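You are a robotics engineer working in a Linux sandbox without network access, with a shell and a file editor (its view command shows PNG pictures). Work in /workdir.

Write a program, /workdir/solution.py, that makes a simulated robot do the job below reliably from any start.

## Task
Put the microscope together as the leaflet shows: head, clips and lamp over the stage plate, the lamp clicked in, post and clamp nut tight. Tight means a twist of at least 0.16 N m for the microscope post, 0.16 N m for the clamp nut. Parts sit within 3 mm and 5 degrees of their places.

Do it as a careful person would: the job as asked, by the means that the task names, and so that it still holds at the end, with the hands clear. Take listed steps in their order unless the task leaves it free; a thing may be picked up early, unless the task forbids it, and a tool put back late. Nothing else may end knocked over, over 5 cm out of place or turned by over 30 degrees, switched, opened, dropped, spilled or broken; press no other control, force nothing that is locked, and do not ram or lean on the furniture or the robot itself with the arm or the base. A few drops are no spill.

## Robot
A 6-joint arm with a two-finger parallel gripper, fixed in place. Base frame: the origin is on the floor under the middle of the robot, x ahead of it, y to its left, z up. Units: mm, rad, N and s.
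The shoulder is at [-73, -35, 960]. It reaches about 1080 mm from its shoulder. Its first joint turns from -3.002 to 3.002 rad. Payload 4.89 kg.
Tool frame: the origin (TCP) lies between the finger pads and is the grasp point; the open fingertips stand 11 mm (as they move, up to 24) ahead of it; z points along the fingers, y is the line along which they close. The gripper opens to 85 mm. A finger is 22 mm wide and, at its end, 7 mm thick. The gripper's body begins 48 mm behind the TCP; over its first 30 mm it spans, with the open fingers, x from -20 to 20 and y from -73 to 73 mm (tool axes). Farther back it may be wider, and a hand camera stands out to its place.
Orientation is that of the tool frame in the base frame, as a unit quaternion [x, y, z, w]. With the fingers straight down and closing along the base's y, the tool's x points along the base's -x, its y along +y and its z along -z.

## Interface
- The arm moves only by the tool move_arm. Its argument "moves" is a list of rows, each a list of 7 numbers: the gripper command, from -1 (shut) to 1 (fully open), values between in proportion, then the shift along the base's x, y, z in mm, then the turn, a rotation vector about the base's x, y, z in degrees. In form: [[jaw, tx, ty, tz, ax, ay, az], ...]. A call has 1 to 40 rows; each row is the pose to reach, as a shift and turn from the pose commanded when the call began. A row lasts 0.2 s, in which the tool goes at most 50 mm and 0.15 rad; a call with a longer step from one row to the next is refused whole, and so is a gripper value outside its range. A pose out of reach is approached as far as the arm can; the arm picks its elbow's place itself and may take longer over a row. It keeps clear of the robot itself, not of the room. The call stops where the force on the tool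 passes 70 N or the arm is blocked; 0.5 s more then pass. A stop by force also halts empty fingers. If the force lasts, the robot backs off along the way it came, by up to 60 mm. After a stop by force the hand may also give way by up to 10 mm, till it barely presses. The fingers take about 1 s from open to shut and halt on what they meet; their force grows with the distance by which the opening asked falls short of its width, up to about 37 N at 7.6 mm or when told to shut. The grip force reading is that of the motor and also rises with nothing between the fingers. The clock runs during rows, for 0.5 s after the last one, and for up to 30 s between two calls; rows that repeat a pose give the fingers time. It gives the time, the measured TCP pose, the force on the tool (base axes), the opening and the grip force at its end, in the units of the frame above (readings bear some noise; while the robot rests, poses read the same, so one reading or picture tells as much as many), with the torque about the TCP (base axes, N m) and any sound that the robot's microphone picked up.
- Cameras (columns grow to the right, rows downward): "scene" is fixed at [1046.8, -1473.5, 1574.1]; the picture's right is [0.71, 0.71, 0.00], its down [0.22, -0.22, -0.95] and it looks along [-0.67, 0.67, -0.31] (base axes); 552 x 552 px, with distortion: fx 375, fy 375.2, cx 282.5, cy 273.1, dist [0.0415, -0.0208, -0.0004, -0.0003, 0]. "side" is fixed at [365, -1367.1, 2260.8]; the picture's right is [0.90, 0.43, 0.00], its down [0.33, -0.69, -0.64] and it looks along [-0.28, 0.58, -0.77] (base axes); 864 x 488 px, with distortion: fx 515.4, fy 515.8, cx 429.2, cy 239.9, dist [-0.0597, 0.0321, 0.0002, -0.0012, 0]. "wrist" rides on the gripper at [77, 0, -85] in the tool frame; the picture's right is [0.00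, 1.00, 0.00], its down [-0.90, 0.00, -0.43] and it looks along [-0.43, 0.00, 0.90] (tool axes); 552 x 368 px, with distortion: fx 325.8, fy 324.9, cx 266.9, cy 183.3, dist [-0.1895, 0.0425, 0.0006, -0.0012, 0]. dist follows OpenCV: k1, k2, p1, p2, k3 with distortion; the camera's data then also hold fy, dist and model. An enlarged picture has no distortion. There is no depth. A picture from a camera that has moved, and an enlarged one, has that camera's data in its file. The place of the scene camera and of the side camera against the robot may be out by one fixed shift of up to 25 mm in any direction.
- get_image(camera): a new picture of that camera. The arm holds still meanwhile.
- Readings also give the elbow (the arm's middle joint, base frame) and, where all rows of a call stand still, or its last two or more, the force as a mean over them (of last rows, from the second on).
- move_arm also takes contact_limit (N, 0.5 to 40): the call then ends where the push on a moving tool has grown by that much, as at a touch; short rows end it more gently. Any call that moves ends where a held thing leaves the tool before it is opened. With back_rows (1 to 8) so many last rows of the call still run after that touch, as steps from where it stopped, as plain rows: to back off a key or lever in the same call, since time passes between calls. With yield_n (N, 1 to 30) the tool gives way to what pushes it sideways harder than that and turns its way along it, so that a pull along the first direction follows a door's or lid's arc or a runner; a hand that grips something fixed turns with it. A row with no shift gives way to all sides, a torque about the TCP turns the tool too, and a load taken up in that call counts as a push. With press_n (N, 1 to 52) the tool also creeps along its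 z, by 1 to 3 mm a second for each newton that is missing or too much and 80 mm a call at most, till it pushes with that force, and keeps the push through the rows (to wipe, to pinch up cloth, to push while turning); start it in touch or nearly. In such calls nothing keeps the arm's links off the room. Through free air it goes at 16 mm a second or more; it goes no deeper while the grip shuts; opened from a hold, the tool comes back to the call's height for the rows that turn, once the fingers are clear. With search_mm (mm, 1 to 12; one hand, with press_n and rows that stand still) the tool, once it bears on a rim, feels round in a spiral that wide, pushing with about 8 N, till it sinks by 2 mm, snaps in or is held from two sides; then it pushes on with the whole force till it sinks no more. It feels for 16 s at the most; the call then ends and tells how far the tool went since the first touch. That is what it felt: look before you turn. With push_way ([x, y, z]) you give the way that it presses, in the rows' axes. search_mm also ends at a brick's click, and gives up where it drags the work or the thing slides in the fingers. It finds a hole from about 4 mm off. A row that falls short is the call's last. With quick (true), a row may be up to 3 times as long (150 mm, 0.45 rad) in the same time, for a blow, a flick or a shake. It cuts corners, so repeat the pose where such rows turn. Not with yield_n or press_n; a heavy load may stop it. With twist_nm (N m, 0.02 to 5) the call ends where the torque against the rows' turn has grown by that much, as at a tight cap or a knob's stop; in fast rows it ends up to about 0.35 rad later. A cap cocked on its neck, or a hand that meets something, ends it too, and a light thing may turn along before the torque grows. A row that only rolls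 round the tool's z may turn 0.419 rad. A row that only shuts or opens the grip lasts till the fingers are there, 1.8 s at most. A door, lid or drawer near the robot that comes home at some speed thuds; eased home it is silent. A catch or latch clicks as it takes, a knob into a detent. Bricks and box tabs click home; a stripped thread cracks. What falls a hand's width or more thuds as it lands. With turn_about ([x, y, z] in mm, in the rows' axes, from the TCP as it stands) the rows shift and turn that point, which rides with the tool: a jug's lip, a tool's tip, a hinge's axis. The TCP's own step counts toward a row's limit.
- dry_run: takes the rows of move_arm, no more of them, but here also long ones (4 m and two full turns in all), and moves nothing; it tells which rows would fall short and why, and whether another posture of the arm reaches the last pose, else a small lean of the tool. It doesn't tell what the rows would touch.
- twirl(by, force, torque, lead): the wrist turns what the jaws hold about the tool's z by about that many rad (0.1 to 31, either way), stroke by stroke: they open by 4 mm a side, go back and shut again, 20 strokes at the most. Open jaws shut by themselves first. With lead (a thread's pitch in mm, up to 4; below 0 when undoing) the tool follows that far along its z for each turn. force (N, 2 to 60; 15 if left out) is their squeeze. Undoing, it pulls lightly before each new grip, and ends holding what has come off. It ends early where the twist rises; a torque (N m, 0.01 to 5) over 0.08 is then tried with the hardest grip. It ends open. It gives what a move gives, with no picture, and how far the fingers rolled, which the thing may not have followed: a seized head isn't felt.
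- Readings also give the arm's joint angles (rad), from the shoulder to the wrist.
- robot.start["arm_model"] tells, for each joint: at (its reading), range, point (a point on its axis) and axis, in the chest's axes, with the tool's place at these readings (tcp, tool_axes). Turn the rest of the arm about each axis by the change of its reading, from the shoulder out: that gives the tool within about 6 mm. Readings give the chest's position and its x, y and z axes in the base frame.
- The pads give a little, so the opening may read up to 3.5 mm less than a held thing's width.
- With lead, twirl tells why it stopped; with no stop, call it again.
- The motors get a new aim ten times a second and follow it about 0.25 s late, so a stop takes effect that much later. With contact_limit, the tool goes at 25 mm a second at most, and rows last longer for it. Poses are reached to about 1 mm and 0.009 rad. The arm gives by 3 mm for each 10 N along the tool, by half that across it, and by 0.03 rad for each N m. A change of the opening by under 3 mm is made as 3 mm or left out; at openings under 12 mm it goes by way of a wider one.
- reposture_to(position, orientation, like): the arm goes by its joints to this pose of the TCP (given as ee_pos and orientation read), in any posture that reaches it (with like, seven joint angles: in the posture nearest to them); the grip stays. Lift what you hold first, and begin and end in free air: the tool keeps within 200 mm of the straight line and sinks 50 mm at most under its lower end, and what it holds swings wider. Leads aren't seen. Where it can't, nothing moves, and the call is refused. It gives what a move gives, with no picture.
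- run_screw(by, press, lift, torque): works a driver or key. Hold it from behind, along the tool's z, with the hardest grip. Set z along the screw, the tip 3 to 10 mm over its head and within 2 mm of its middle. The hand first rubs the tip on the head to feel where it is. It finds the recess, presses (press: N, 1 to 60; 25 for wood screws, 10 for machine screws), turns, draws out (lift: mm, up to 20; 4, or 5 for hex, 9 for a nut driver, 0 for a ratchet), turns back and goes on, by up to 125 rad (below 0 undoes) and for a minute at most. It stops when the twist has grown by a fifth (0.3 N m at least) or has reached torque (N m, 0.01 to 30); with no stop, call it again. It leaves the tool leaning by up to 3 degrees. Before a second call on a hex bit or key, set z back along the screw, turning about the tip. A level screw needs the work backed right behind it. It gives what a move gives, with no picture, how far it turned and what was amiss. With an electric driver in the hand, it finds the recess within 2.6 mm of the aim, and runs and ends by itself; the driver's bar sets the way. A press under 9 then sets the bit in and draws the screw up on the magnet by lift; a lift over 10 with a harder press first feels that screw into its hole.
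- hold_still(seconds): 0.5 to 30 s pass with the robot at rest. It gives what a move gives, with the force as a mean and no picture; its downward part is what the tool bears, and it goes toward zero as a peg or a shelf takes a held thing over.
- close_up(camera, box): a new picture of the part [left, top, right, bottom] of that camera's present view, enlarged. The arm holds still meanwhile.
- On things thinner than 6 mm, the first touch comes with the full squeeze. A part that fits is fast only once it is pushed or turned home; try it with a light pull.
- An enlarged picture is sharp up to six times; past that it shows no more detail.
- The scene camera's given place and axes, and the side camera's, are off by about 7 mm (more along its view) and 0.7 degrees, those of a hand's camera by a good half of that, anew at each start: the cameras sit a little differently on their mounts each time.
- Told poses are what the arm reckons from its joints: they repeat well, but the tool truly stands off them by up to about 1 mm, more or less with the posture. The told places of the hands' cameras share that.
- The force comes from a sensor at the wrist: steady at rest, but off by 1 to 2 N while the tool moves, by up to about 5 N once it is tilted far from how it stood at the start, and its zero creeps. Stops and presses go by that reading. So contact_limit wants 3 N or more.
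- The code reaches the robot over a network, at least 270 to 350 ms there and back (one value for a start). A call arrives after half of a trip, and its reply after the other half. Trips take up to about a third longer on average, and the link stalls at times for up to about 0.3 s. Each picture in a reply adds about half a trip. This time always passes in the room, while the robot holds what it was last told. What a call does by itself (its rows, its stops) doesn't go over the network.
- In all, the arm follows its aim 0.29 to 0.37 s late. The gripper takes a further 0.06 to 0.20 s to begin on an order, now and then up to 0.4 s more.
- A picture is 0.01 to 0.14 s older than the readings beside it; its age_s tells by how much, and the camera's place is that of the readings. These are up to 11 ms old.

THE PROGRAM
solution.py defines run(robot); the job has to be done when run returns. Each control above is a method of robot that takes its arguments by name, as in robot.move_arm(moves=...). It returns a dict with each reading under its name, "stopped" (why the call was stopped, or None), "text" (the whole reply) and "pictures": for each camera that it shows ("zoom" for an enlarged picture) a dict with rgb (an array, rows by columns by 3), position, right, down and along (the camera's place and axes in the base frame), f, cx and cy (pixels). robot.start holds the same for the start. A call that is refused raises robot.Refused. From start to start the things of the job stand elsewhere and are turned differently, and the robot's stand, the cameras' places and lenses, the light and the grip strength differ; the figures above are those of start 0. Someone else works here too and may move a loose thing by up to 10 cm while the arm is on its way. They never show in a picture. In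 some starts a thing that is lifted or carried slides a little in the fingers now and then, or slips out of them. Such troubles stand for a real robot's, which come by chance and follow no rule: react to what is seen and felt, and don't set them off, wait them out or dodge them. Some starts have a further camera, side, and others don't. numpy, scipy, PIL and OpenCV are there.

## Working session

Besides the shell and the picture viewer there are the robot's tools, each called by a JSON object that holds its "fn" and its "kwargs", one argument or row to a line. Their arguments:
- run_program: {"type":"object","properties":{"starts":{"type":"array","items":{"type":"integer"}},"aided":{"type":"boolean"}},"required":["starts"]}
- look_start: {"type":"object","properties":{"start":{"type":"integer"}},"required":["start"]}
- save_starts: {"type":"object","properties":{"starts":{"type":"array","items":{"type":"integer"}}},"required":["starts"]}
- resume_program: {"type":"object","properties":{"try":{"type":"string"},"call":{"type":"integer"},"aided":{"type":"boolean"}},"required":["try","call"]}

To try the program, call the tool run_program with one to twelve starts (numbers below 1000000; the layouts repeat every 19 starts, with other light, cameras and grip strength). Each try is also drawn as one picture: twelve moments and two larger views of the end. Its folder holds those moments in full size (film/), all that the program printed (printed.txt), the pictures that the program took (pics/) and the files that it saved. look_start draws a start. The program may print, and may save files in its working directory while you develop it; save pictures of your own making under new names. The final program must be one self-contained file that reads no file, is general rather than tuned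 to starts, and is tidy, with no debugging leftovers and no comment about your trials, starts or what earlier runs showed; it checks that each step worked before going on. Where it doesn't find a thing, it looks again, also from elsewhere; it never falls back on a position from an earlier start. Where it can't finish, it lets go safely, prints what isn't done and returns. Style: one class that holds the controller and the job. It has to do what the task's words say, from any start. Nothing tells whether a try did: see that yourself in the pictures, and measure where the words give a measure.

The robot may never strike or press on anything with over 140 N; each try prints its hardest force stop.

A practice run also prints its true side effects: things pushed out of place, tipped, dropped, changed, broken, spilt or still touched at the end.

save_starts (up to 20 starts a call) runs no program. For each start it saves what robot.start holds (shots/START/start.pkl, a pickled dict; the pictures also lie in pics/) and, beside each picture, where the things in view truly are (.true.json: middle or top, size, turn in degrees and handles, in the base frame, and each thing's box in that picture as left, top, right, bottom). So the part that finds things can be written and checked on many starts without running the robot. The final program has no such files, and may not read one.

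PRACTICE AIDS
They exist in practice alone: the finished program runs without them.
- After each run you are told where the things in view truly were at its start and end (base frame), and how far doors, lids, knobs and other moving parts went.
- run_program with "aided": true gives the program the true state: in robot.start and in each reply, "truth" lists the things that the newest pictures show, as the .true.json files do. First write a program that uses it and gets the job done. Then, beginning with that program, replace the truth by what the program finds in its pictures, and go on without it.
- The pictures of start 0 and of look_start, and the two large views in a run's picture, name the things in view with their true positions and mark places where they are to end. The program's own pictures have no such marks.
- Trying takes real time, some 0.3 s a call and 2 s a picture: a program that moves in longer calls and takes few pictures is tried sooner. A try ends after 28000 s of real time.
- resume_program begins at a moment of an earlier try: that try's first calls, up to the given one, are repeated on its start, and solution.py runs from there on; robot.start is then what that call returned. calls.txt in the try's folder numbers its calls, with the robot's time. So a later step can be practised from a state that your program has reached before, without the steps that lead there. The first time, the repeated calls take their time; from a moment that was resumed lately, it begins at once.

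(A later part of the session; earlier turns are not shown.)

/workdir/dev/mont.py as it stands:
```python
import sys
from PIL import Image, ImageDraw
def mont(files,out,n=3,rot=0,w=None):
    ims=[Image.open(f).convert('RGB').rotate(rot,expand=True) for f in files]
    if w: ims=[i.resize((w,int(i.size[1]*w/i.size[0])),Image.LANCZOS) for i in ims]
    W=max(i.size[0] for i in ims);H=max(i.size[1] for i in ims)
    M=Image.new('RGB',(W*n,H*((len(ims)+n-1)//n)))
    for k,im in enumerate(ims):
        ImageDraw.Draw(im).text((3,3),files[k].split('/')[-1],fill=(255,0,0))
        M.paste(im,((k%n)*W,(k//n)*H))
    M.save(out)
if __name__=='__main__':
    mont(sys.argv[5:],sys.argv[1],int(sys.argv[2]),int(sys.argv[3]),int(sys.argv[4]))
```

```bash
cd /workdir; cat > dev/base.py <<'EOF'
import numpy as np, cv2, pickle
from scipy.spatial.transform import Rotation as Rot
from PIL import Image

def rz(deg): return Rot.from_euler('z', deg, degrees=True).as_matrix()
def rot(axis, deg): return Rot.from_rotvec(np.radians(deg) * np.array(axis, float) / np.linalg.norm(axis)).as_matrix()
DOWN = np.diag([-1.0, 1.0, -1.0])
def tip(w): return 24.3 - 57.15 * (1 - np.sqrt(1 - ((w / 2 - 5.87) / 57.15) ** 2))

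class Kin:
    def __init__(s, start):
        m = start['arm_model']; k = [0, 1, 3, 4, 5, 6]; s.k = k
        o = np.array(start['chest position'])
        s.at = np.array(m['at'])[k]; s.rng = np.array(m['range'])[k]
        s.pt = np.array(m['point'])[k] + o; s.ax = np.array(m['axis'])[k]; s.ax /= np.linalg.norm(s.ax, axis=1)[:, None]
        s.tcp = np.array(m['tcp']) + o; s.R0 = np.array(m['tool_axes']).T
    def fk(s, q):
        R = np.eye(3); t = np.zeros(3); P = []; A = []
        for i in range(6):
            P.append(R @ s.pt[i] + t); A.append(R @ s.ax[i])
            Ri = cv2.Rodrigues(s.ax[i] * (q[i] - s.at[i]))[0]
            t = R @ (s.pt[i] - Ri @ s.pt[i]) + t; R = R @ Ri
        return R @ s.tcp + t, R @ s.R0, np.array(P), np.array(A)
    def ik(s, p, R, q):
        q = np.array(q, float)
        for _ in range(40):
            x, Rx, P, A = s.fk(q)
            e = np.r_[(p - x) / 300, cv2.Rodrigues(R @ Rx.T)[0].ravel()]
            if np.abs(e).max() < 3e-4: return q
            J = np.vstack([np.cross(A, x - P).T / 300, A.T])
            d = np.linalg.solve(J.T @ J + 1e-4 * np.eye(6), J.T @ e)
            q = q + d * min(1, 0.4 / np.abs(d).max())
        return None

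class B:
    def __init__(s, robot):
        s.r = robot; s.jaw = 1.0; s.kin = Kin(robot.start); s.take(robot.start); s.cam = None
    def take(s, r):
        s.last = r
        s.p = np.array(r['ee_pos'], float); s.R = Rot.from_quat(r['orientation']).as_matrix()
        s.q = np.array(r['joint angles'])[s.kin.k]; s.F = np.array(r['contact_force']); s.w = r['gripper_width']
        return r
    def can(s, p, R):
        q = s.q; d = np.array(p) - s.p; rv = Rot.from_matrix(R @ s.R.T).as_rotvec()
        for t in np.linspace(0.125, 1, 8):
            q = s.kin.ik(s.p + d * t, Rot.from_rotvec(rv * t).as_matrix() @ s.R, q)
            if q is None or (q < s.kin.rng[:, 0] + 0.05).any() or (q > s.kin.rng[:, 1] - 0.05).any() or q[2] < 0.2: return False
        return True
    def go(s, p=None, R=None, jaw=None, step=45., astep=0.14, settle=1, **kw):
        p = s.p if p is None else np.array(p, float); R = s.R if R is None else R
        if jaw is not None: s.jaw = jaw
        while True:
            d = p - s.p; rv = Rot.from_matrix(R @ s.R.T).as_rotvec()
            n = max(1, int(np.ceil(np.linalg.norm(d) / step)), int(np.ceil(np.linalg.norm(rv) / astep)))
            m = min(n, 40 - settle)
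            rows = [[s.jaw, *(d * k / n), *np.degrees(rv * k / n)] for k in range(1, m + 1)]
            rows += [rows[-1]] * settle
            s.take(s.r.move_arm(moves=[[float(x) for x in r] for r in rows], **kw))
            if m == n or s.last['stopped']: break
        if np.linalg.norm(s.p - p) > 3 and not kw: print('SHORT', p, s.last['text'])
        return s.last
    def grip(s, w):
        s.jaw = float(np.clip(w / 42.5 - 1, -1, 1))
        return s.take(s.r.move_arm(moves=[[s.jaw, 0, 0, 0, 0, 0, 0]] * 2))
    def say(s, t=''):
        l = s.last
        print(t, 'p', s.p, 'F', s.F, 'T', l['wrist_torque'], 'w', s.w, 'g', l['grasp_force'], 'stop', l['stopped'], [x for x in l['text'].split('\n') if x.split(':')[0] not in ('time_s','ee_pos','orientation','contact_force','wrist_torque','gripper_width','grasp_force','joint angles','elbow','chest position','chest axes',"joints allow a turn about the tool's z of")])
    def shot(s, name, cam='wrist', box=None):
        r = s.r.get_image(camera=cam) if box is None else s.r.close_up(camera=cam, box=box)
        pic = r['pictures'].get('zoom') if box is not None else r['pictures'][cam]
        if cam == 'wrist' and box is None and s.cam is None:
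            s.cam = (s.R.T @ (pic['position'] - s.p), s.R.T @ np.array([pic['right'], pic['down'], pic['along']]).T, pic)
        Image.fromarray(pic['rgb']).save(name + '.png')
        pickle.dump(dict(pic=pic, p=s.p, R=s.R, q=s.q, w=s.w, truth=r.get('truth')), open(name + '.pkl', 'wb'))
        return r
    def viewpose(s, target, dist, az, el):
        a = np.radians(az); side = np.array([np.sin(a), -np.cos(a), 0])
        R = rot(side, el - 25.5) @ rz(az) @ DOWN
        cam = np.array(target, float) - dist * (R @ np.array([-0.43, 0, 0.903]))
        return cam - R @ np.array([77, 0, -85.]), R
    def view(s, target, dist, az, el, up=960):
        p, R = s.viewpose(target, dist, az, el)
        if not s.can(p, R): print('cannot', target, az, el); return False
        if s.p[2] < up - 5 or p[2] < up - 5:
            if s.p[2] < up: s.go([s.p[0], s.p[1], up], settle=0)
            s.go([p[0], p[1], max(up, p[2])], R, settle=0)
        s.go(p, R, settle=3); return True
    def zoom(s, name, P, rad, cam='wrist'):
        if cam == 'wrist':
            if s.cam is None: s.shot('first')
            pos = s.p + s.R @ s.cam[0]; A = s.R @ s.cam[1]; pic = s.cam[2]
        else:
            pic = s.r.start['pictures'][cam]; pos = pic['position']; A = np.array([pic['right'], pic['down'], pic['along']]).T
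        H, W = pic['rgb'].shape[:2]
        c = A.T @ (np.array(P, float) - pos); x, y = c[0] / c[2], c[1] / c[2]; r2 = x * x + y * y
        k = 1 + pic['dist'][0] * r2 + pic['dist'][1] * r2 * r2
        u, v = pic['cx'] + pic['f'] * x * k, pic['cy'] + pic['fy'] * y * k; w = pic['f'] * rad / c[2]
        return s.shot(name, cam, box=[int(max(0, u - w)), int(max(0, v - w)), int(min(W, u + w)), int(min(H, v + w))])
EOF
cat > dev/e1.py <<'EOF'
def run(robot):
    b = B(robot)
    r = b.go([230, 550, 1000], rz(45) @ DOWN, settle=3)
    b.zoom('grip0', b.p+[0,0,70], 130, 'scene'); b.zoom('grip0s', b.p+[0,0,70], 130, 'side')
    r = b.go([230, 550, 1000], rz(135) @ DOWN, settle=3)
    b.zoom('grip1', b.p+[0,0,70], 130, 'scene')
    b.grip(20);b.zoom('grip2', b.p+[0,0,70], 130, 'scene'); b.grip(85)
    T={'foot':([357,555,760],95),'plate':([265,682,754],40),'clip':([198,616,758],45),'ring':([146,676,752],50),'arm':([120,771,764],70),'head':([570,419,797],65),'eye':([418,393,766],30),'lamp':([501,462,783],42),'post':([216,746,811],72)}
    for k,(c,rad) in T.items():
        d={'head':290,'post':290,'arm':260,'foot':280}.get(k,240)
        for az,el in [(45,5),(135,25),(45,55),(-45,55),(135,55),(-135,25)] if k=='foot' else [(45,10),(45,55),(-45,55),(135,55)]:
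            if az==-135: b.go([b.p[0],b.p[1],1000]); b.go(None,rz(200)@DOWN)
            if b.view(c,d,az,el):
                if k=='foot': b.shot(f'{k}_{az}_{el}')
                b.zoom(f'z{k}_{az}_{el}',c,rad)
            if az==-135: b.go([b.p[0],b.p[1],1000]); b.go(None,rz(100)@DOWN)
EOF
python3 - <<'EOF'
exec(open('/workdir/dev/base.py').read())
s=pickle.load(open('/workdir/shots/0/start.pkl','rb'))
class R_: start=s
b=B(R_)
print(b.kin.fk(b.q)[:2])
for c in [[96,855,750],[286,696,760]]:
    p,R=b.viewpose(c,280,45,0); print(p,b.kin.ik(p,R,b.q))
for p in [[85,947,780],[85,900,780],[85,923,870],[180,923,860]]:
    for lean in [0,5,10,15,20]:
        print(p,lean,b.kin.ik(np.array(p),rot([1,-1,0],lean)@rz(45)@DOWN,b.q))
EOF
cat dev/base.py dev/e1.py > solution.py
```

```text
(array([-224.4484533 ,  553.00566546, 1064.00765955]), array([[-9.99998102e-01,  2.05014553e-03, -3.59797763e-05],
       [ 2.05030691e-03,  9.99997517e-01,  1.04059594e-03],
       [ 3.82732619e-05,  1.04031994e-03, -9.99999663e-01]]))
[119.3944731  878.3944731  920.17409573] None
[309.3944731  719.3944731  930.17409573] [1.02692667 1.02374484 0.52261303 1.11262306 1.46762592 0.21872573]
[85, 947, 780] 0 None
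[85, 947, 780] 5 None
[85, 947, 780] 10 [1.42948757 1.38552529 0.2719164  1.79750686 1.675225   0.63671334]
[85, 947, 780] 15 [1.44336635 1.30914807 0.45913108 1.97718804 1.7297011  0.64123357]
[85, 947, 780] 20 [1.45739363 1.26695218 0.58065841 2.12508799 1.78532738 0.64188873]
[85, 900, 780] 0 [1.39378973 1.25724356 0.49067545 1.74790705 1.57076866 0.60834144]
[85, 900, 780] 5 [1.40758619 1.19954856 0.62965299 1.90016267 1.62158432 0.62033772]
[85, 900, 780] 10 [1.42178971 1.15890309 0.73871373 2.0384813  1.67414659 0.62904946]
[85, 900, 780] 15 [1.43630121 1.13059412 0.8278304  2.16843646 1.72823189 0.63423529]
[85, 900, 780] 20 [1.45099668 1.11210568 0.90237039 2.29328975 1.78357058 0.63559405]
[85, 923, 870] 0 None
[85, 923, 870] 5 [1.41174929 1.27743945 0.23946147 1.58765239 1.62187884 0.62449569]
[85, 923, 870] 10 [1.42566021 1.18009671 0.46096387 1.78152234 1.67468986 0.63290284]
[85, 923, 870] 15 [1.43985328 1.12421576 0.60175833 1.93543808 1.72897083 0.6377525 ]
[85, 923, 870] 20 [1.45421475 1.08723956 0.70901702 2.07440199 1.78445504 0.63875955]
[180, 923, 860] 0 None
[180, 923, 860] 5 [1.30861031 1.34549809 0.12672733 1.54785737 1.61432837 0.52151695]
[180, 923, 860] 10 [1.3204044  1.20985164 0.42926377 1.78965005 1.65941346 0.52827359]
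[180, 923, 860] 15 [1.33247427 1.14620382 0.58760451 1.9587661  1.70580772 0.53176002]
[180, 923, 860] 20 [1.34472192 1.10485166 0.70546312 2.10954649 1.75325148 0.53170506]
```

{"fn": "run_program", "kwargs": {
  "starts": [2]
}}

```text
start 2: the program ran to its end; ended at 252 s after 137 calls; force stops 0; side effects: none; picture: runs/006_start2/film.png
truly, at the start (base frame, mm): round stage plate middle [265.0, 682.0, 754.0], turned -45.0 degrees; stage clip middle [182.0, 632.0, 758.0], turned -45.0 degrees; stage clip middle [215.0, 600.0, 758.0], turned -45.0 degrees; stop ring middle [166.0, 696.0, 750.0], turned -45.0 degrees; focus arm middle [120.0, 771.0, 764.0], turned -45.0 degrees; microscope head middle [570.0, 419.0, 797.0], turned -170.0 degrees; eyepiece middle [418.0, 393.0, 766.0], turned -44.0 degrees; eyepiece middle [539.0, 313.0, 766.0], turned 71.0 degrees; spot lamp middle [501.0, 462.0, 783.0], turned -44.0 degrees; microscope post middle [216.0, 746.0, 811.0], turned -45.0 degrees; clamp nut middle [126.0, 656.0, 753.0], turned -45.0 degrees; blue parts tray middle [517.0, 374.0, 748.0], turned -44.0 degrees; microscope foot middle [357.0, 555.0, 759.0], turned -45.0 degrees
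truly, at the end (base frame, mm): round stage plate middle [265.0, 682.0, 754.0], turned -45.0 degrees; stage clip middle [182.0, 632.0, 758.0], turned -45.0 degrees; stage clip middle [215.0, 600.0, 758.0], turned -45.0 degrees; stop ring middle [166.0, 696.0, 750.0], turned -45.0 degrees; focus arm middle [120.0, 771.0, 764.0], turned -45.0 degrees; microscope head middle [570.0, 419.0, 797.0], turned -170.0 degrees; eyepiece middle [418.0, 393.0, 766.0], turned -44.0 degrees; eyepiece middle [539.0, 313.0, 766.0], turned 71.0 degrees; spot lamp middle [501.0, 462.0, 783.0], turned -44.0 degrees; microscope post middle [216.0, 746.0, 811.0], turned -45.0 degrees; clamp nut middle [126.0, 656.0, 753.0], turned -45.0 degrees; microscope foot middle [357.0, 555.0, 759.0], turned -45.0 degrees; blue parts tray middle [173.0, 711.0, 748.0], turned -45.0 degrees; microscope leaflet middle [584.0, 747.0, 873.0], turned -48.0 degrees; blue parts tray middle [517.0, 374.0, 748.0], turned -44.0 degrees
cannot [357, 555, 760] -135 25
cannot [265, 682, 754] 135 55
cannot [198, 616, 758] 135 55
cannot [146, 676, 752] 135 55
cannot [120, 771, 764] -45 55
cannot [501, 462, 783] 135 55
cannot [216, 746, 811] -45 55
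```

```bash
cd /workdir/runs/006_start2; M="python3 ../../dev/mont.py"; $M ../../pics/m1.png 4 0 400 grip0.png grip0s.png grip1.png grip2.png;  $M ../../pics/m2.png 4 180 480 zclip* zlamp* zeye* ; $M ../../pics/m3.png 4 180 480 zhead* zarm* zring* zpost*
```

```text
Traceback (most recent call last):
  File "/workdir/runs/006_start2/../../dev/mont.py", line 13, in <module>
    mont(sys.argv[5:],sys.argv[1],int(sys.argv[2]),int(sys.argv[3]),int(sys.argv[4]))
    ~~~~^^^^^^^^^^^^^^^^^^^^^^^^^^^^^^^^^^^^^^^^^^^^^^^^^^^^^^^^^^^^^^^^^^^^^^^^^^^^^
  File "/workdir/runs/006_start2/../../dev/mont.py", line 4, in mont
    ims=[Image.open(f).convert('RGB').rotate(rot,expand=True) for f in files]
         ~~~~~~~~~~^^^
PIL.UnidentifiedImageError: cannot identify image file 'zclip_-45_55.pkl'
Traceback (most recent call last):
  File "/workdir/runs/006_start2/../../dev/mont.py", line 13, in <module>
    mont(sys.argv[5:],sys.argv[1],int(sys.argv[2]),int(sys.argv[3]),int(sys.argv[4]))
    ~~~~^^^^^^^^^^^^^^^^^^^^^^^^^^^^^^^^^^^^^^^^^^^^^^^^^^^^^^^^^^^^^^^^^^^^^^^^^^^^^
  File "/workdir/runs/006_start2/../../dev/mont.py", line 4, in mont
    ims=[Image.open(f).convert('RGB').rotate(rot,expand=True) for f in files]
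         ~~~~~~~~~~^^^
PIL.UnidentifiedImageError: cannot identify image file 'zhead_-45_55.pkl'
```

View /workdir/pics/m1.png

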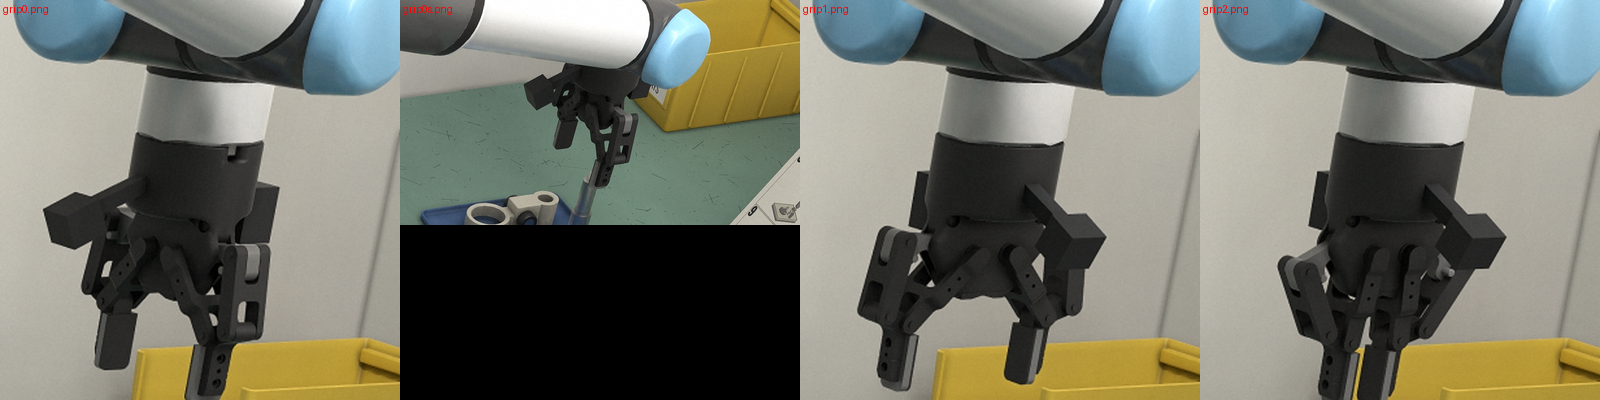

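View /workdir/pics/m2.png

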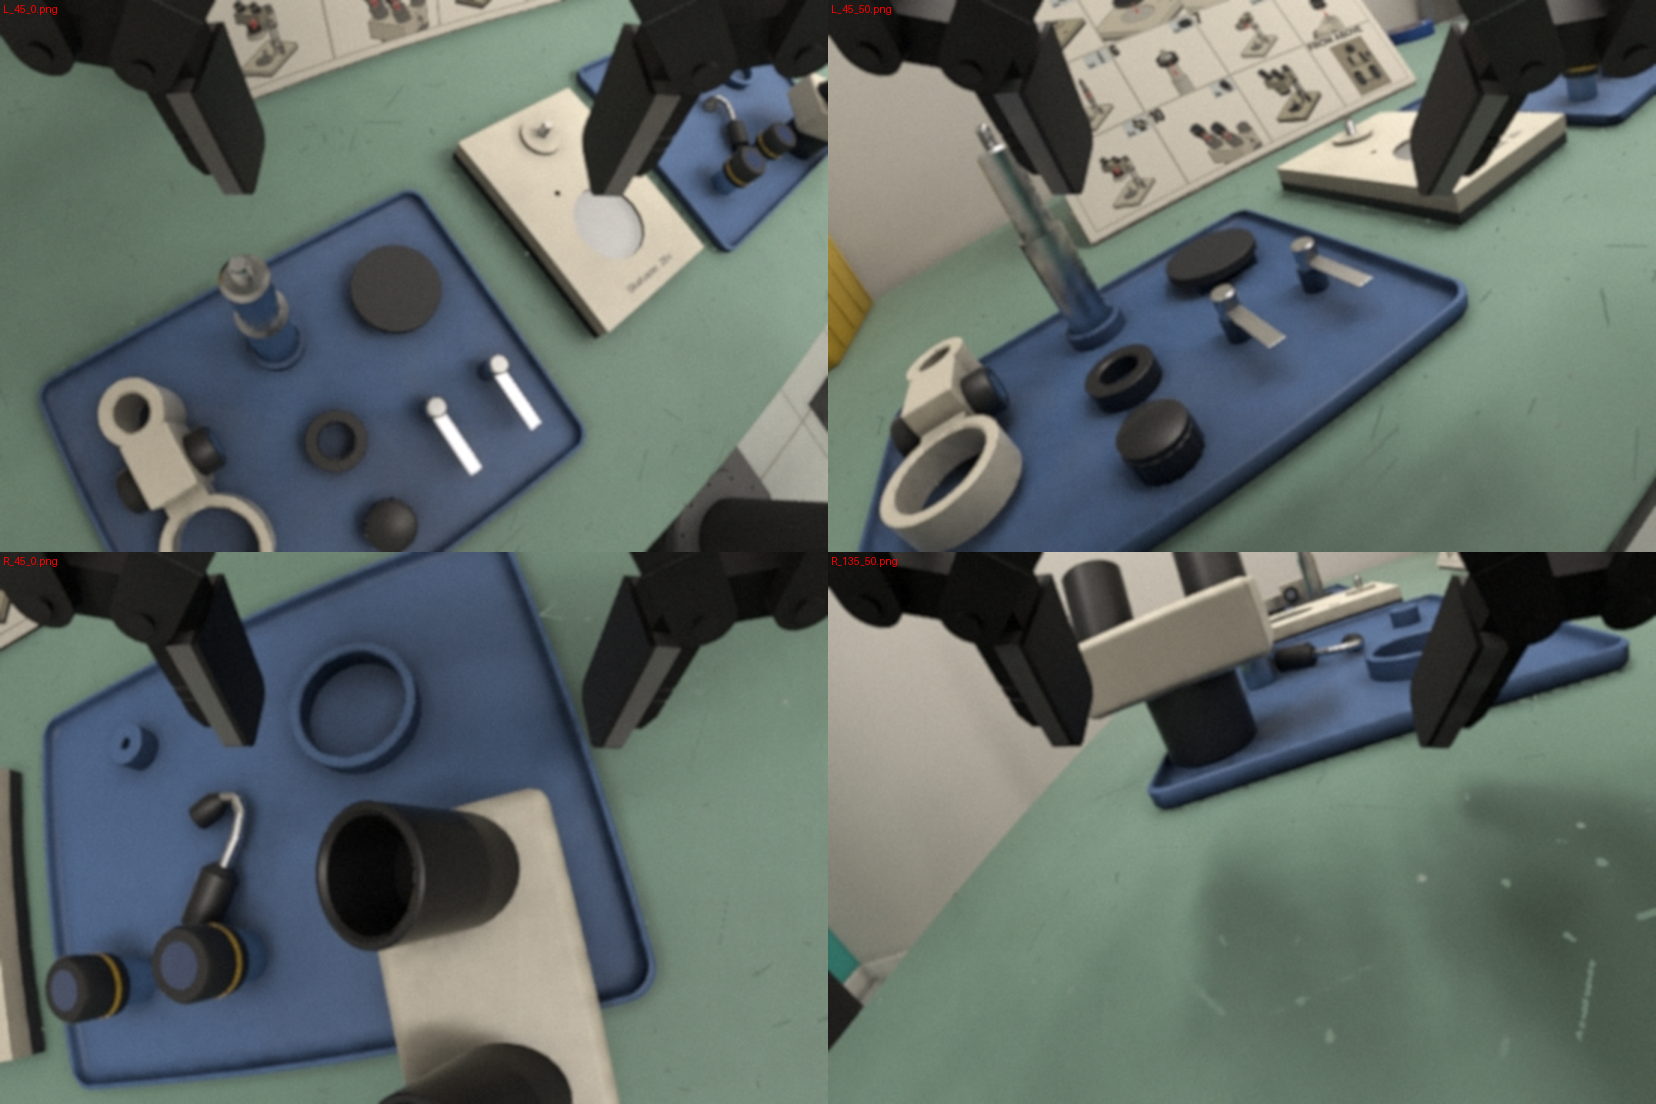

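View /workdir/pics/m3.png

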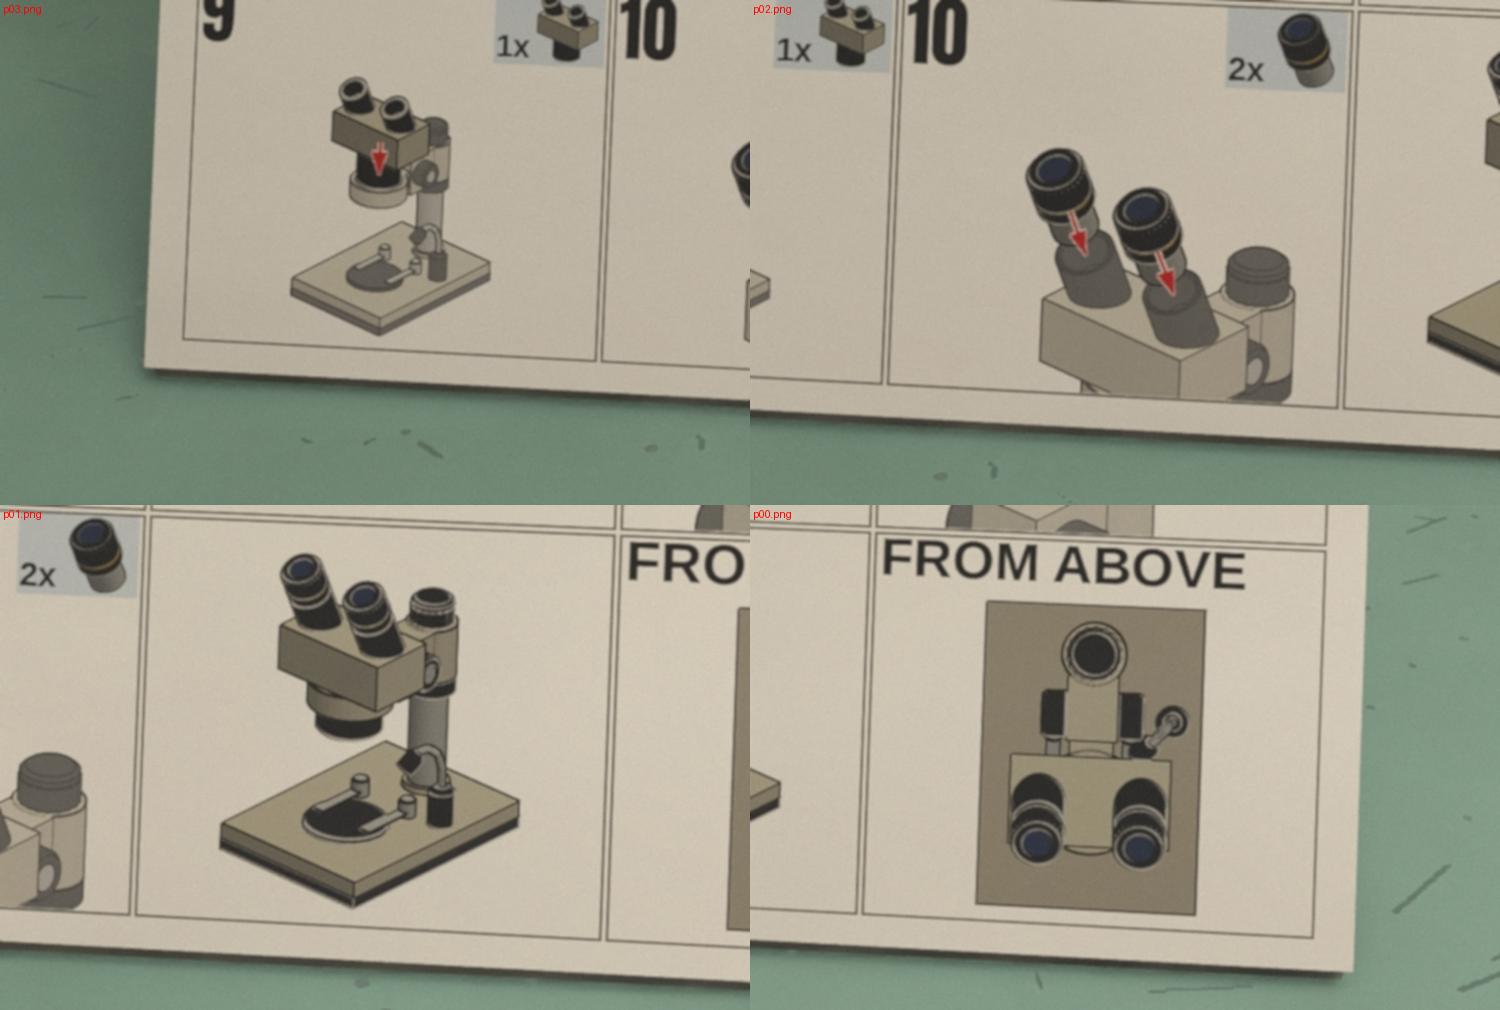

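```bash
cd /workdir/runs/006_start2; M="python3 ../../dev/mont.py"; $M ../../pics/m2.png 4 180 440 zclip*png zlamp*png zeye*png ; $M ../../pics/m3.png 4 180 440 zhead*png zarm*png zring*png zpost*png
```

```text
(no output)
```

View /workdir/pics/m2.png

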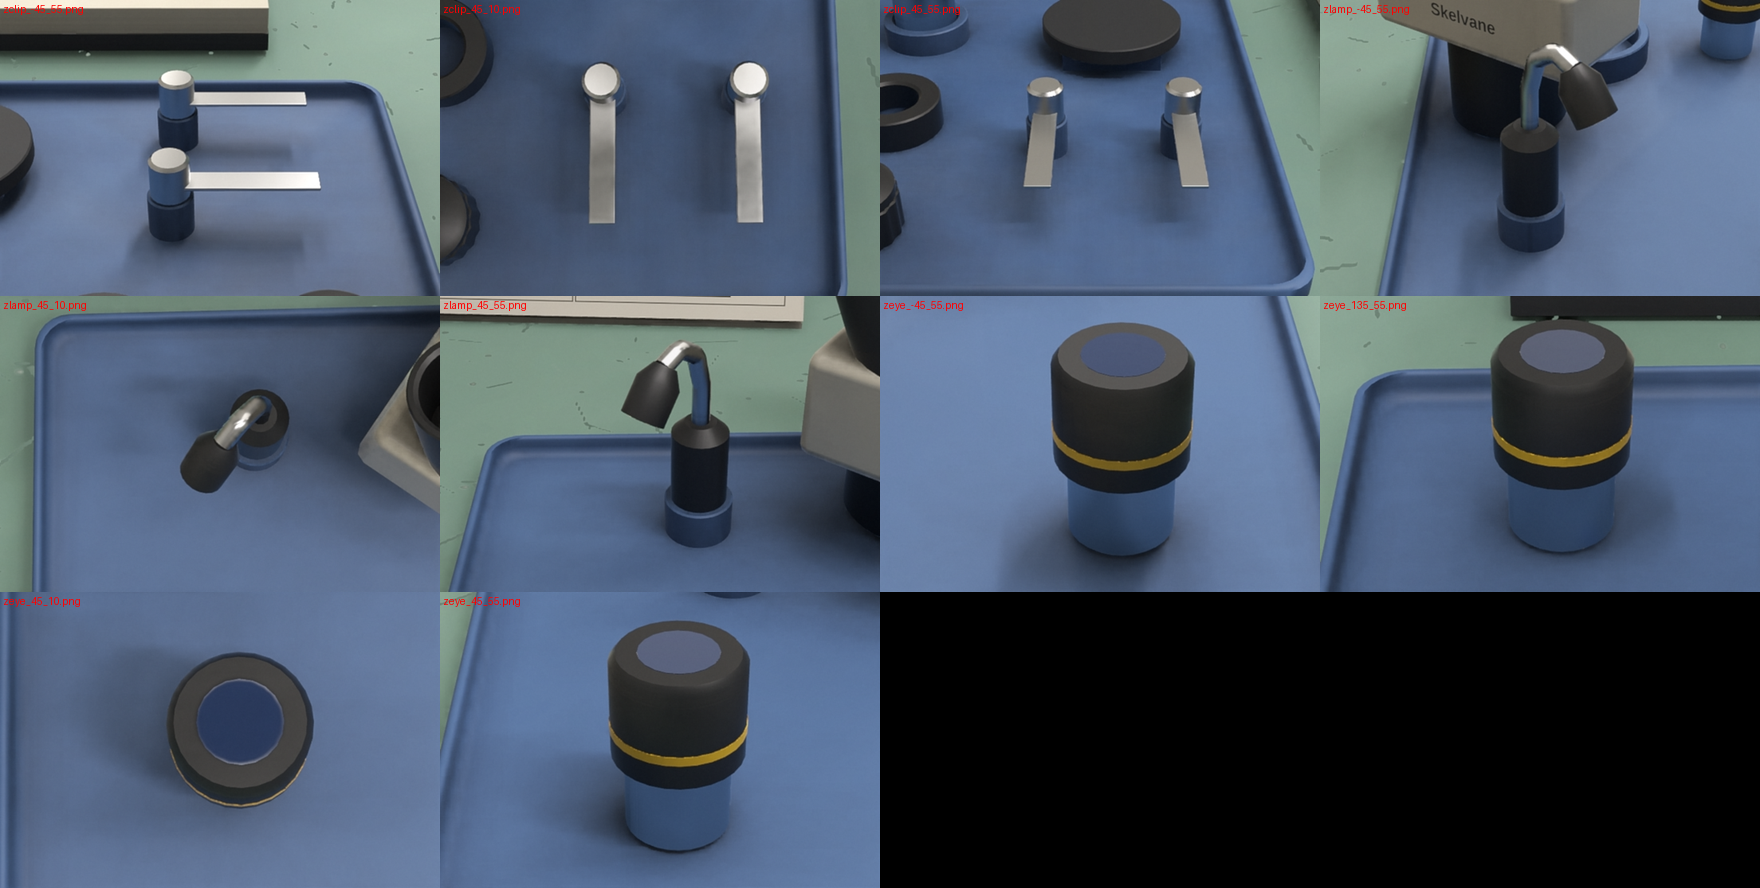

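View /workdir/pics/m3.png

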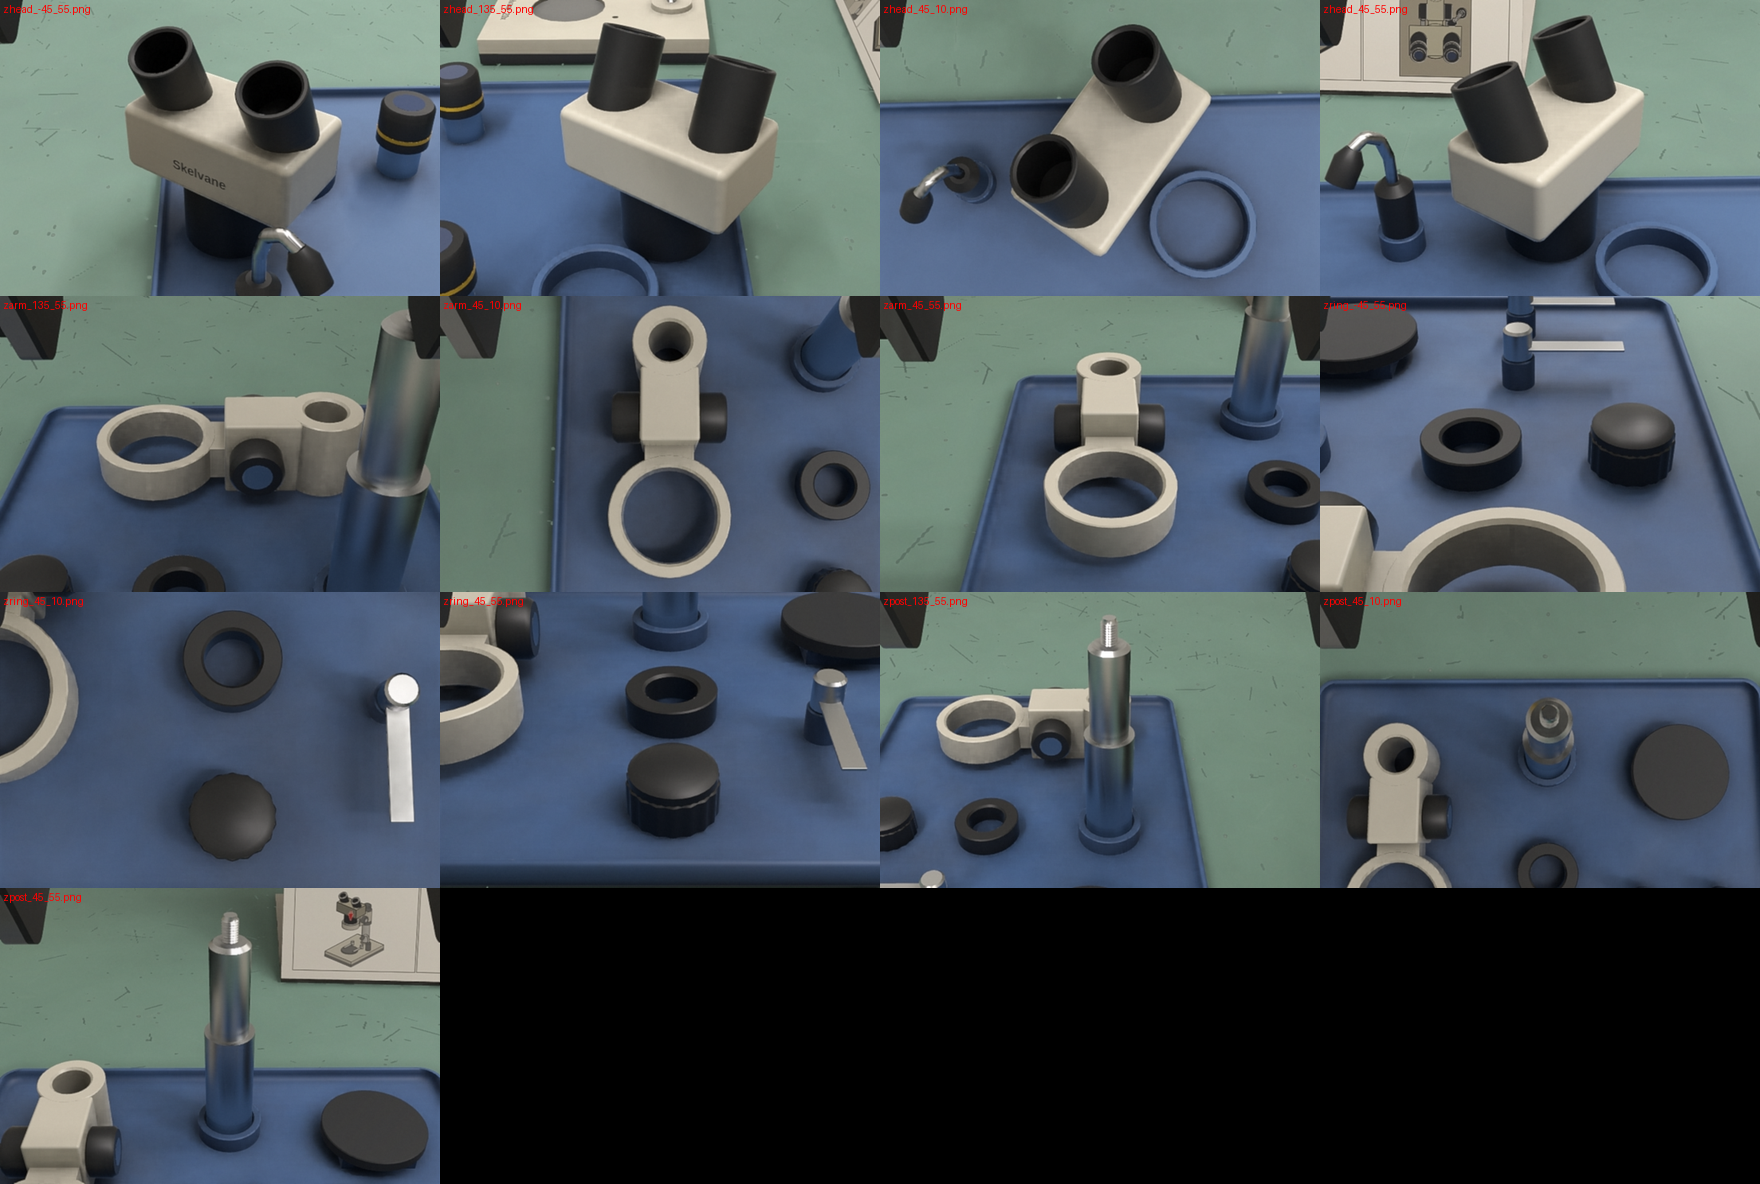

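```bash
cd /workdir; cat > dev/geo.py <<'EOF'
import cv2
import numpy as np
from scipy.spatial.transform import Rotation

X, Y, Z = np.eye(3)
OTHER, DARK, LIGHT, CHROME = range(4)


def unit(v):
    v = np.asarray(v, float)
    return v / np.linalg.norm(v, axis=-1, keepdims=True)


def rotvec(v):
    return cv2.Rodrigues(np.asarray(v, float))[0]


def rot(axis, degrees):
    return rotvec(unit(axis) * np.radians(degrees))


def turn_between(a, b):
    """Rotation vector (base axes) that takes rotation a to rotation b."""
    return Rotation.from_matrix(b[:3, :3] @ a[:3, :3].T).as_rotvec()


def pose(p=(0, 0, 0), R=None):
    T = np.eye(4)
    T[:3, 3] = p
    if R is not None:
        T[:3, :3] = R
    return T


def inv(T):
    return pose(-T[:3, :3].T @ T[:3, 3], T[:3, :3].T)


def apply(T, points):
    return np.asarray(points, float) @ T[:3, :3].T + T[:3, 3]


def lathe(profile, colour, at=None, rims=(), limbs=()):
    """A turned shape from (radius, height) pairs, running counter-clockwise round the material.

    rims and limbs index the corners and sides whose outlines are sharp enough to measure by."""
    return dict(profile=np.array(profile, float), colour=colour, at=pose() if at is None else at,
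                rims=rims, limbs=limbs)


def box(low, high, colour, at=None, edges=''):
    """A box; edges holds 't' for those round its top, 'b' its bottom and 'v' the upright ones."""
    return dict(low=np.array(low, float), high=np.array(high, float), colour=colour,
                at=pose() if at is None else at, edges=edges)


def placed(shapes, T):
    return [dict(s, at=T @ s['at']) for s in shapes]


def cast(shapes, eye, points):
    """First hit of the rays from eye through points: fraction of the way, and colour (-1: none)."""
    best = np.full(len(points), np.inf)
    colour = np.full(len(points), -1)
    with np.errstate(all='ignore'):
        for s in shapes:
            R = s['at'][:3, :3]
            o = (eye - s['at'][:3, 3]) @ R
            d = (points - eye) @ R
            if 'profile' in s:
                (r0, z0), (r1, z1) = s['profile'][:-1].T[:, :, None], s['profile'][1:].T[:, :, None]
                z1 = np.where(z1 == z0, z0 + 0.01, z1)
                k = (r1 - r0) / (z1 - z0)
                ro = r0 + k * (o[2] - z0)
                a = d[:, 0] ** 2 + d[:, 1] ** 2 - (k * d[:, 2]) ** 2
                b = d[:, :2] @ o[:2] - k * ro * d[:, 2]
                root = np.sqrt(b * b - a * (o[:2] @ o[:2] - ro * ro))
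                t = np.stack([(-b - root) / a, (-b + root) / a])
                u = (o[2] + t * d[:, 2] - z0) / (z1 - z0)
                t = np.where((u >= 0) & (u <= 1) & (t > 0), t, np.inf).min(axis=(0, 1))
            else:
                ta, tb = (s['low'] - o) / d, (s['high'] - o) / d
                near, far = np.minimum(ta, tb).max(axis=1), np.maximum(ta, tb).min(axis=1)
                t = np.where((near <= far) & (near > 0), near, np.inf)
            colour[t < best] = s['colour']
            best = np.minimum(best, t)
    return best, colour


def outline(shapes, eye, gap, counts=None):
    """Points and tangents along the edges and limbs of shapes, about gap mm apart, as seen from eye."""
    points, tangents = [], []

    def line(a, b, T):
        n = max(2, int(np.linalg.norm(b - a) / gap))
        points.append(apply(T, a + np.outer((np.arange(n) + 1) / (n + 1), b - a)))
        tangents.append(np.tile(T[:3, :3] @ unit(b - a), (n, 1)))

    for s in shapes:
        T = s['at']
        if 'profile' in s:
            o = (eye - T[:3, 3]) @ T[:3, :3]
            for i in s['rims']:
                r, z = s['profile'][i]
                a = np.linspace(0, 2 * np.pi, max(16, int(2 * np.pi * r / gap)), endpoint=False)
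                points.append(apply(T, np.c_[r * np.cos(a), r * np.sin(a), np.full(len(a), z)]))
                tangents.append(np.c_[-np.sin(a), np.cos(a), 0 * a] @ T[:3, :3].T)
            for i in s['limbs']:
                (r0, z0), (r1, z1) = s['profile'][i:i + 2]
                c = (r0 + (r1 - r0) * (o[2] - z0) / (z1 - z0)) / (np.hypot(o[0], o[1]) + 1e-9)
                if abs(c) < 0.9:
                    for a in np.arctan2(o[1], o[0]) + np.array([1, -1]) * np.arccos(c):
                        e = np.array([np.cos(a), np.sin(a), 0])
                        line(e * r0 + Z * z0, e * r1 + Z * z1, T)
        else:
            (x0, y0, z0), (x1, y1, z1) = s['low'], s['high']
            ring = np.array([[x0, y0, 0], [x1, y0, 0], [x1, y1, 0], [x0, y1, 0], [x0, y0, 0]])
            for a, b in zip(ring, ring[1:]):
                for kind, p, q in (('t', a + Z * z1, b + Z * z1), ('b', a + Z * z0, b + Z * z0),
                                   ('v', a + Z * z0, a + Z * z1)):
                    if kind in s['edges']:
                        line(p, q, T)
    if not points:
        return np.zeros((0, 3)), np.zeros((0, 3))
    return np.vstack(points), np.vstack(tangents)


def project(view, points):
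    c = (points - view['T'][:3, 3]) @ view['T'][:3, :3]
    return c[..., :2] / np.maximum(c[..., 2:], 1.0) * view['f'] + view['c']


def sample(image, uv):
    """Bilinear values of image at the pixel places uv (rows, columns, 2)."""
    return cv2.remap(image, uv.astype(np.float32), None, cv2.INTER_LINEAR, borderMode=cv2.BORDER_REPLICATE)


def seen_edges(view, shapes, others, gap):
    """The visible outline points of shapes, with their pixels and unit normals in the picture."""
    eye = view['T'][:3, 3]
    points, tangents = outline(shapes, eye, gap)
    uv = project(view, points)
    h, w = view['image'].shape[:2]
    keep = (uv[:, 0] > 4) & (uv[:, 0] < w - 5) & (uv[:, 1] > 4) & (uv[:, 1] < h - 5)
    keep &= (1 - cast(shapes + others, eye, points)[0]) * np.linalg.norm(points - eye, axis=1) < 0.8
    along = unit(project(view, points + 0.2 * tangents) - uv + 1e-9)
    return points[keep], uv[keep], np.c_[-along[:, 1], along[:, 0]][keep]


def edge_offsets(view, uv, normal, reach):
    """Signed distance in pixels to the nearest clear edge along each normal, and its strength."""
    steps = np.arange(-np.ceil(reach) - 2, np.ceil(reach) + 2.1, 0.5)
    across = uv[:, None] + steps[None, :, None] * normal[:, None]
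    side = np.c_[normal[:, 1], -normal[:, 0]][:, None] * 1.5
    values = sum(sample(view['image'], across + k * side) for k in (-1, 0, 1)) / 3
    slope = np.linalg.norm(values[:, 4:] - values[:, :-4], axis=2) / 2
    steps = steps[3:-3]
    left, mid, right = slope[:, :-2], slope[:, 1:-1], slope[:, 2:]
    merit = ((mid >= left) & (mid > right)) * np.sqrt(np.minimum(mid, 25)) * np.exp(-(steps / reach) ** 2)
    rows, i = np.arange(len(uv)), merit.argmax(axis=1)
    left, mid, right = left[rows, i], mid[rows, i], right[rows, i]
    fine = np.clip(0.5 * (left - right) / (left - 2 * mid + right - 1e-6), -0.5, 0.5)
    return steps[i] + 0.5 * fine, mid * (merit[rows, i] > 0)
EOF
cat > dev/tools.py <<'EOF'
import sys; sys.path.insert(0,'/workdir/dev')
from geo import *
import pickle, glob
from scipy.optimize import least_squares
def load(f):
    d=pickle.load(open(f,'rb')); p=d['pic']
    A=Rotation.from_matrix(np.array([p['right'],p['down'],p['along']]).T).as_matrix()
    return dict(name=f.split('/')[-1][:-4],rgb=p['rgb'],image=cv2.GaussianBlur(p['rgb'].astype(np.float32),(0,0),0.8),told=pose(p['position'],A),T=pose(p['position'],A),f=p['f'],c=np.array([p['cx'],p['cy']]),tool=pose(d['p'],d['R']),w=d['w'],q=d['q'],truth=d.get('truth'))
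def draw(view,shapes,others=[],sc=1,gap=1.0):
    im=cv2.resize(view['rgb'],None,fx=sc,fy=sc,interpolation=cv2.INTER_CUBIC)
    P,uv,n=seen_edges(view,shapes,others,gap)
    for u in uv: cv2.circle(im,tuple(np.round(((u+.5)*sc-.5)*16).astype(int)),10,(255,0,0),-1,cv2.LINE_AA,4)
    return im[::-1,::-1]
def sheet(ims,out,n=3):
    H=max(i.shape[0] for i in ims);W=max(i.shape[1] for i in ims)
    M=np.zeros((H*((len(ims)+n-1)//n),W*n,3),np.uint8)
    for k,i in enumerate(ims): M[k//n*H:k//n*H+i.shape[0],k%n*W:k%n*W+i.shape[1]]=i
    cv2.imwrite(out,M[...,::-1])
def dimfit(views,build,x0,free,reaches=(12,8,5,3,2,2),cam=None,prior=None):
    """build(params)->shapes; fits params in free; cam(view,params) sets view pose"""
    x=dict(x0)
    def at(x):
        if cam:
            for v in views: cam(v,x)
        return build(x)
    for reach in reaches:
        rows=[];res=[];wts=[]
        for v in views:
            sh=at(x); P,uv,n=seen_edges(v,sh,[],1.0)
            if len(P)==0: continue
            off,st=edge_offsets(v,uv,n,reach)
            J=[]
            from scipy.spatial import cKDTree
            for k in free:
                y=dict(x); h=0.02; y[k]+=h
                sh2=at(y); P2,t2=outline(sh2,v['T'][:3,3],1.0)
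                P0,_=outline(at(x),v['T'][:3,3],1.0); at(y)
                if len(P0)==len(P2): i=cKDTree(P0).query(P)[1]
                else:
                    y[k]-=2*h; h=-h; sh2=at(y); P2,t2=outline(sh2,v['T'][:3,3],1.0); i=cKDTree(P2).query(P)[1]
                J.append(np.sum((project(v,P2[i])-uv)*n,axis=1)/h)
            at(x)
            rows.append(np.array(J).T);res.append(off);wts.append(np.clip((st-1.5)/6,0,1))
        J=np.vstack(rows);r=np.concatenate(res);w0=np.concatenate(wts)
        d=np.zeros(len(free))
        for it in range(8):
            e=r-J@d; w=w0/(1+(e/(reach*0.3))**2)**2
            d=np.linalg.solve((J.T*w)@J+np.eye(len(free))*0.5,(J.T*w)@r)
        for k,dd in zip(free,d): x[k]+=dd
    at(x); e=r-J@d
    print('rms px',np.sqrt(np.sum(w*e*e)/w.sum()).round(3),'inl',np.mean((np.abs(e)<1)&(w0>0.3)).round(2),{k:round(float(x[k]),2) for k in free})
    return x
EOF
cat > dev/f1.py <<'EOF'
from tools import *
V=[load(f) for f in sorted(glob.glob('/workdir/runs/006_start2/zfoot*.pkl'))]
for v in V:
    m=inv(v['tool'])@v['told']; print(v['name'],m[:3,3].round(2),m[:3,2].round(4),m[:3,0].round(4),v['f'],v['c'],v['rgb'].shape)
def build(x):
    T=pose([x['x'],x['y'],x['z']],rot(Z,x['yaw']))
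    s=[box([-x['w'],-x['l'],-x['h']],[x['w'],x['l'],0],LIGHT,edges='t'),
       lathe([(x['rr'],0.01),(0,0.01)],OTHER,pose([0,x['ry'],0]),rims=[0]),
       lathe([(x['hr'],0.01),(0,0.01)],OTHER,pose([x['hx'],x['hy'],0]),rims=[0]),
       lathe([(x['hr'],0.01),(0,0.01)],OTHER,pose([-x['hx'],x['hy'],0]),rims=[0]),
       lathe([(x['sr'],x['sz']),(0,x['sz'])],OTHER,pose([x['sx'],x['sy'],0]),rims=[0]),
       lathe([(x['br'],0),(x['br'],x['bz']),(x['tr'],x['bz']),(x['tr'],x['tz']),(0,x['tz'])],OTHER,pose([0,x['by'],0]),rims=[1,3],limbs=[2])]
    return placed(s,T)
def cam(v,x):
    v['T']=v['told']@pose([x['cx'],x['cy'],x['cz']],rotvec(np.radians([x['ax'],x['ay'],x['az']])))
    v.setdefault('f0',v['f']); v['f']=v['f0']*(1+x['f']/100)
x=dict(x=357,y=555,z=760,yaw=-45,w=60,l=85,h=10,rr=29.5,ry=-25,hr=2.3,hx=21,hy=14,sr=5.3,sz=0.1,sx=44,sy=22,br=16.5,bz=4,tr=3.6,tz=18,by=58,cx=0,cy=0,cz=0,ax=0,ay=0,az=0,f=0)
C='cx cy cz ax ay az'.split()
x=dimfit(V,build,x,'x y z yaw'.split()+C,(25,15,10,6),cam)
x=dimfit(V,build,x,[k for k in x if k not in('h','f')],(6,4,3,2,2),cam)
y=dimfit(V,build,x,[k for k in x if k not in('h',)],(2,2),cam)
for v in V: cam(v,x)
pickle.dump(x,open('cal2.pkl','wb'))
sheet([draw(v,build(x),gap=2) for v in V],'/workdir/pics/m1.png')
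EOF
cd dev; time python3 f1.py
```

```text
zfoot_-45_55 [ 7.565e+01  6.000e-02 -8.476e+01] [-0.4297 -0.0012  0.903 ] [2.0e-04 1.0e+00 1.5e-03] 522.0 [274.5 185.9] (372, 552, 3)
zfoot_135_25 [ 77.62   0.12 -85.29] [-0.4301 -0.0012  0.9028] [-7.e-04  1.e+00  1.e-03] 522.0 [276.2 185.9] (372, 552, 3)
zfoot_135_55 [ 7.714e+01 -6.000e-02 -8.584e+01] [-0.4294  0.0012  0.9031] [ 6.e-04  1.e+00 -1.e-03] 521.5 [272.8 185.9] (372, 552, 3)
zfoot_45_5 [ 76.96  -0.78 -85.  ] [-4.296e-01 -4.000e-04  9.030e-01] [-4.e-04  1.e+00  3.e-04] 522.0 [276.2 189.4] (372, 552, 3)
zfoot_45_55 [ 76.66  -0.86 -85.11] [-0.4302 -0.001   0.9027] [1.0e-04 1.0e+00 1.1e-03] 522.0 [274.5 185.9] (372, 552, 3)
rms px 0.362 inl 0.93 {'x': 357.59, 'y': 554.34, 'z': 762.48, 'yaw': -45.13, 'cx': 4.07, 'cy': 1.14, 'cz': -9.81, 'ax': 0.17, 'ay': 0.04, 'az': 0.18}
rms px 0.183 inl 0.97 {'x': 357.58, 'y': 554.33, 'z': 762.45, 'yaw': -45.09, 'w': 60.48, 'l': 85.58, 'rr': 29.61, 'ry': -25.21, 'hr': 2.09, 'hx': 21.2, 'hy': 14.16, 'sr': 5.42, 'sz': 0.24, 'sx': 44.29, 'sy': 22.23, 'br': 16.02, 'bz': 4.0, 'tr': 3.88, 'tz': 15.6, 'by': 58.58, 'cx': 3.73, 'cy': 0.96, 'cz': -11.82, 'ax': 0.14, 'ay': 0.11, 'az': 0.17}
rms px 0.183 inl 0.97 {'x': 357.58, 'y': 554.33, 'z': 762.43, 'yaw': -45.09, 'w': 60.52, 'l': 85.64, 'rr': 29.63, 'ry': -25.23, 'hr': 2.09, 'hx': 21.21, 'hy': 14.18, 'sr': 5.43, 'sz': 0.25, 'sx': 44.32, 'sy': 22.24, 'br': 16.03, 'bz': 4.02, 'tr': 3.89, 'tz': 15.58, 'by': 58.62, 'cx': 3.74, 'cy': 0.93, 'cz': -12.44, 'ax': 0.13, 'ay': 0.11, 'az': 0.17, 'f': 0.16}
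real	0m2.587s
user	0m3.289s
sys	0m0.129s
```

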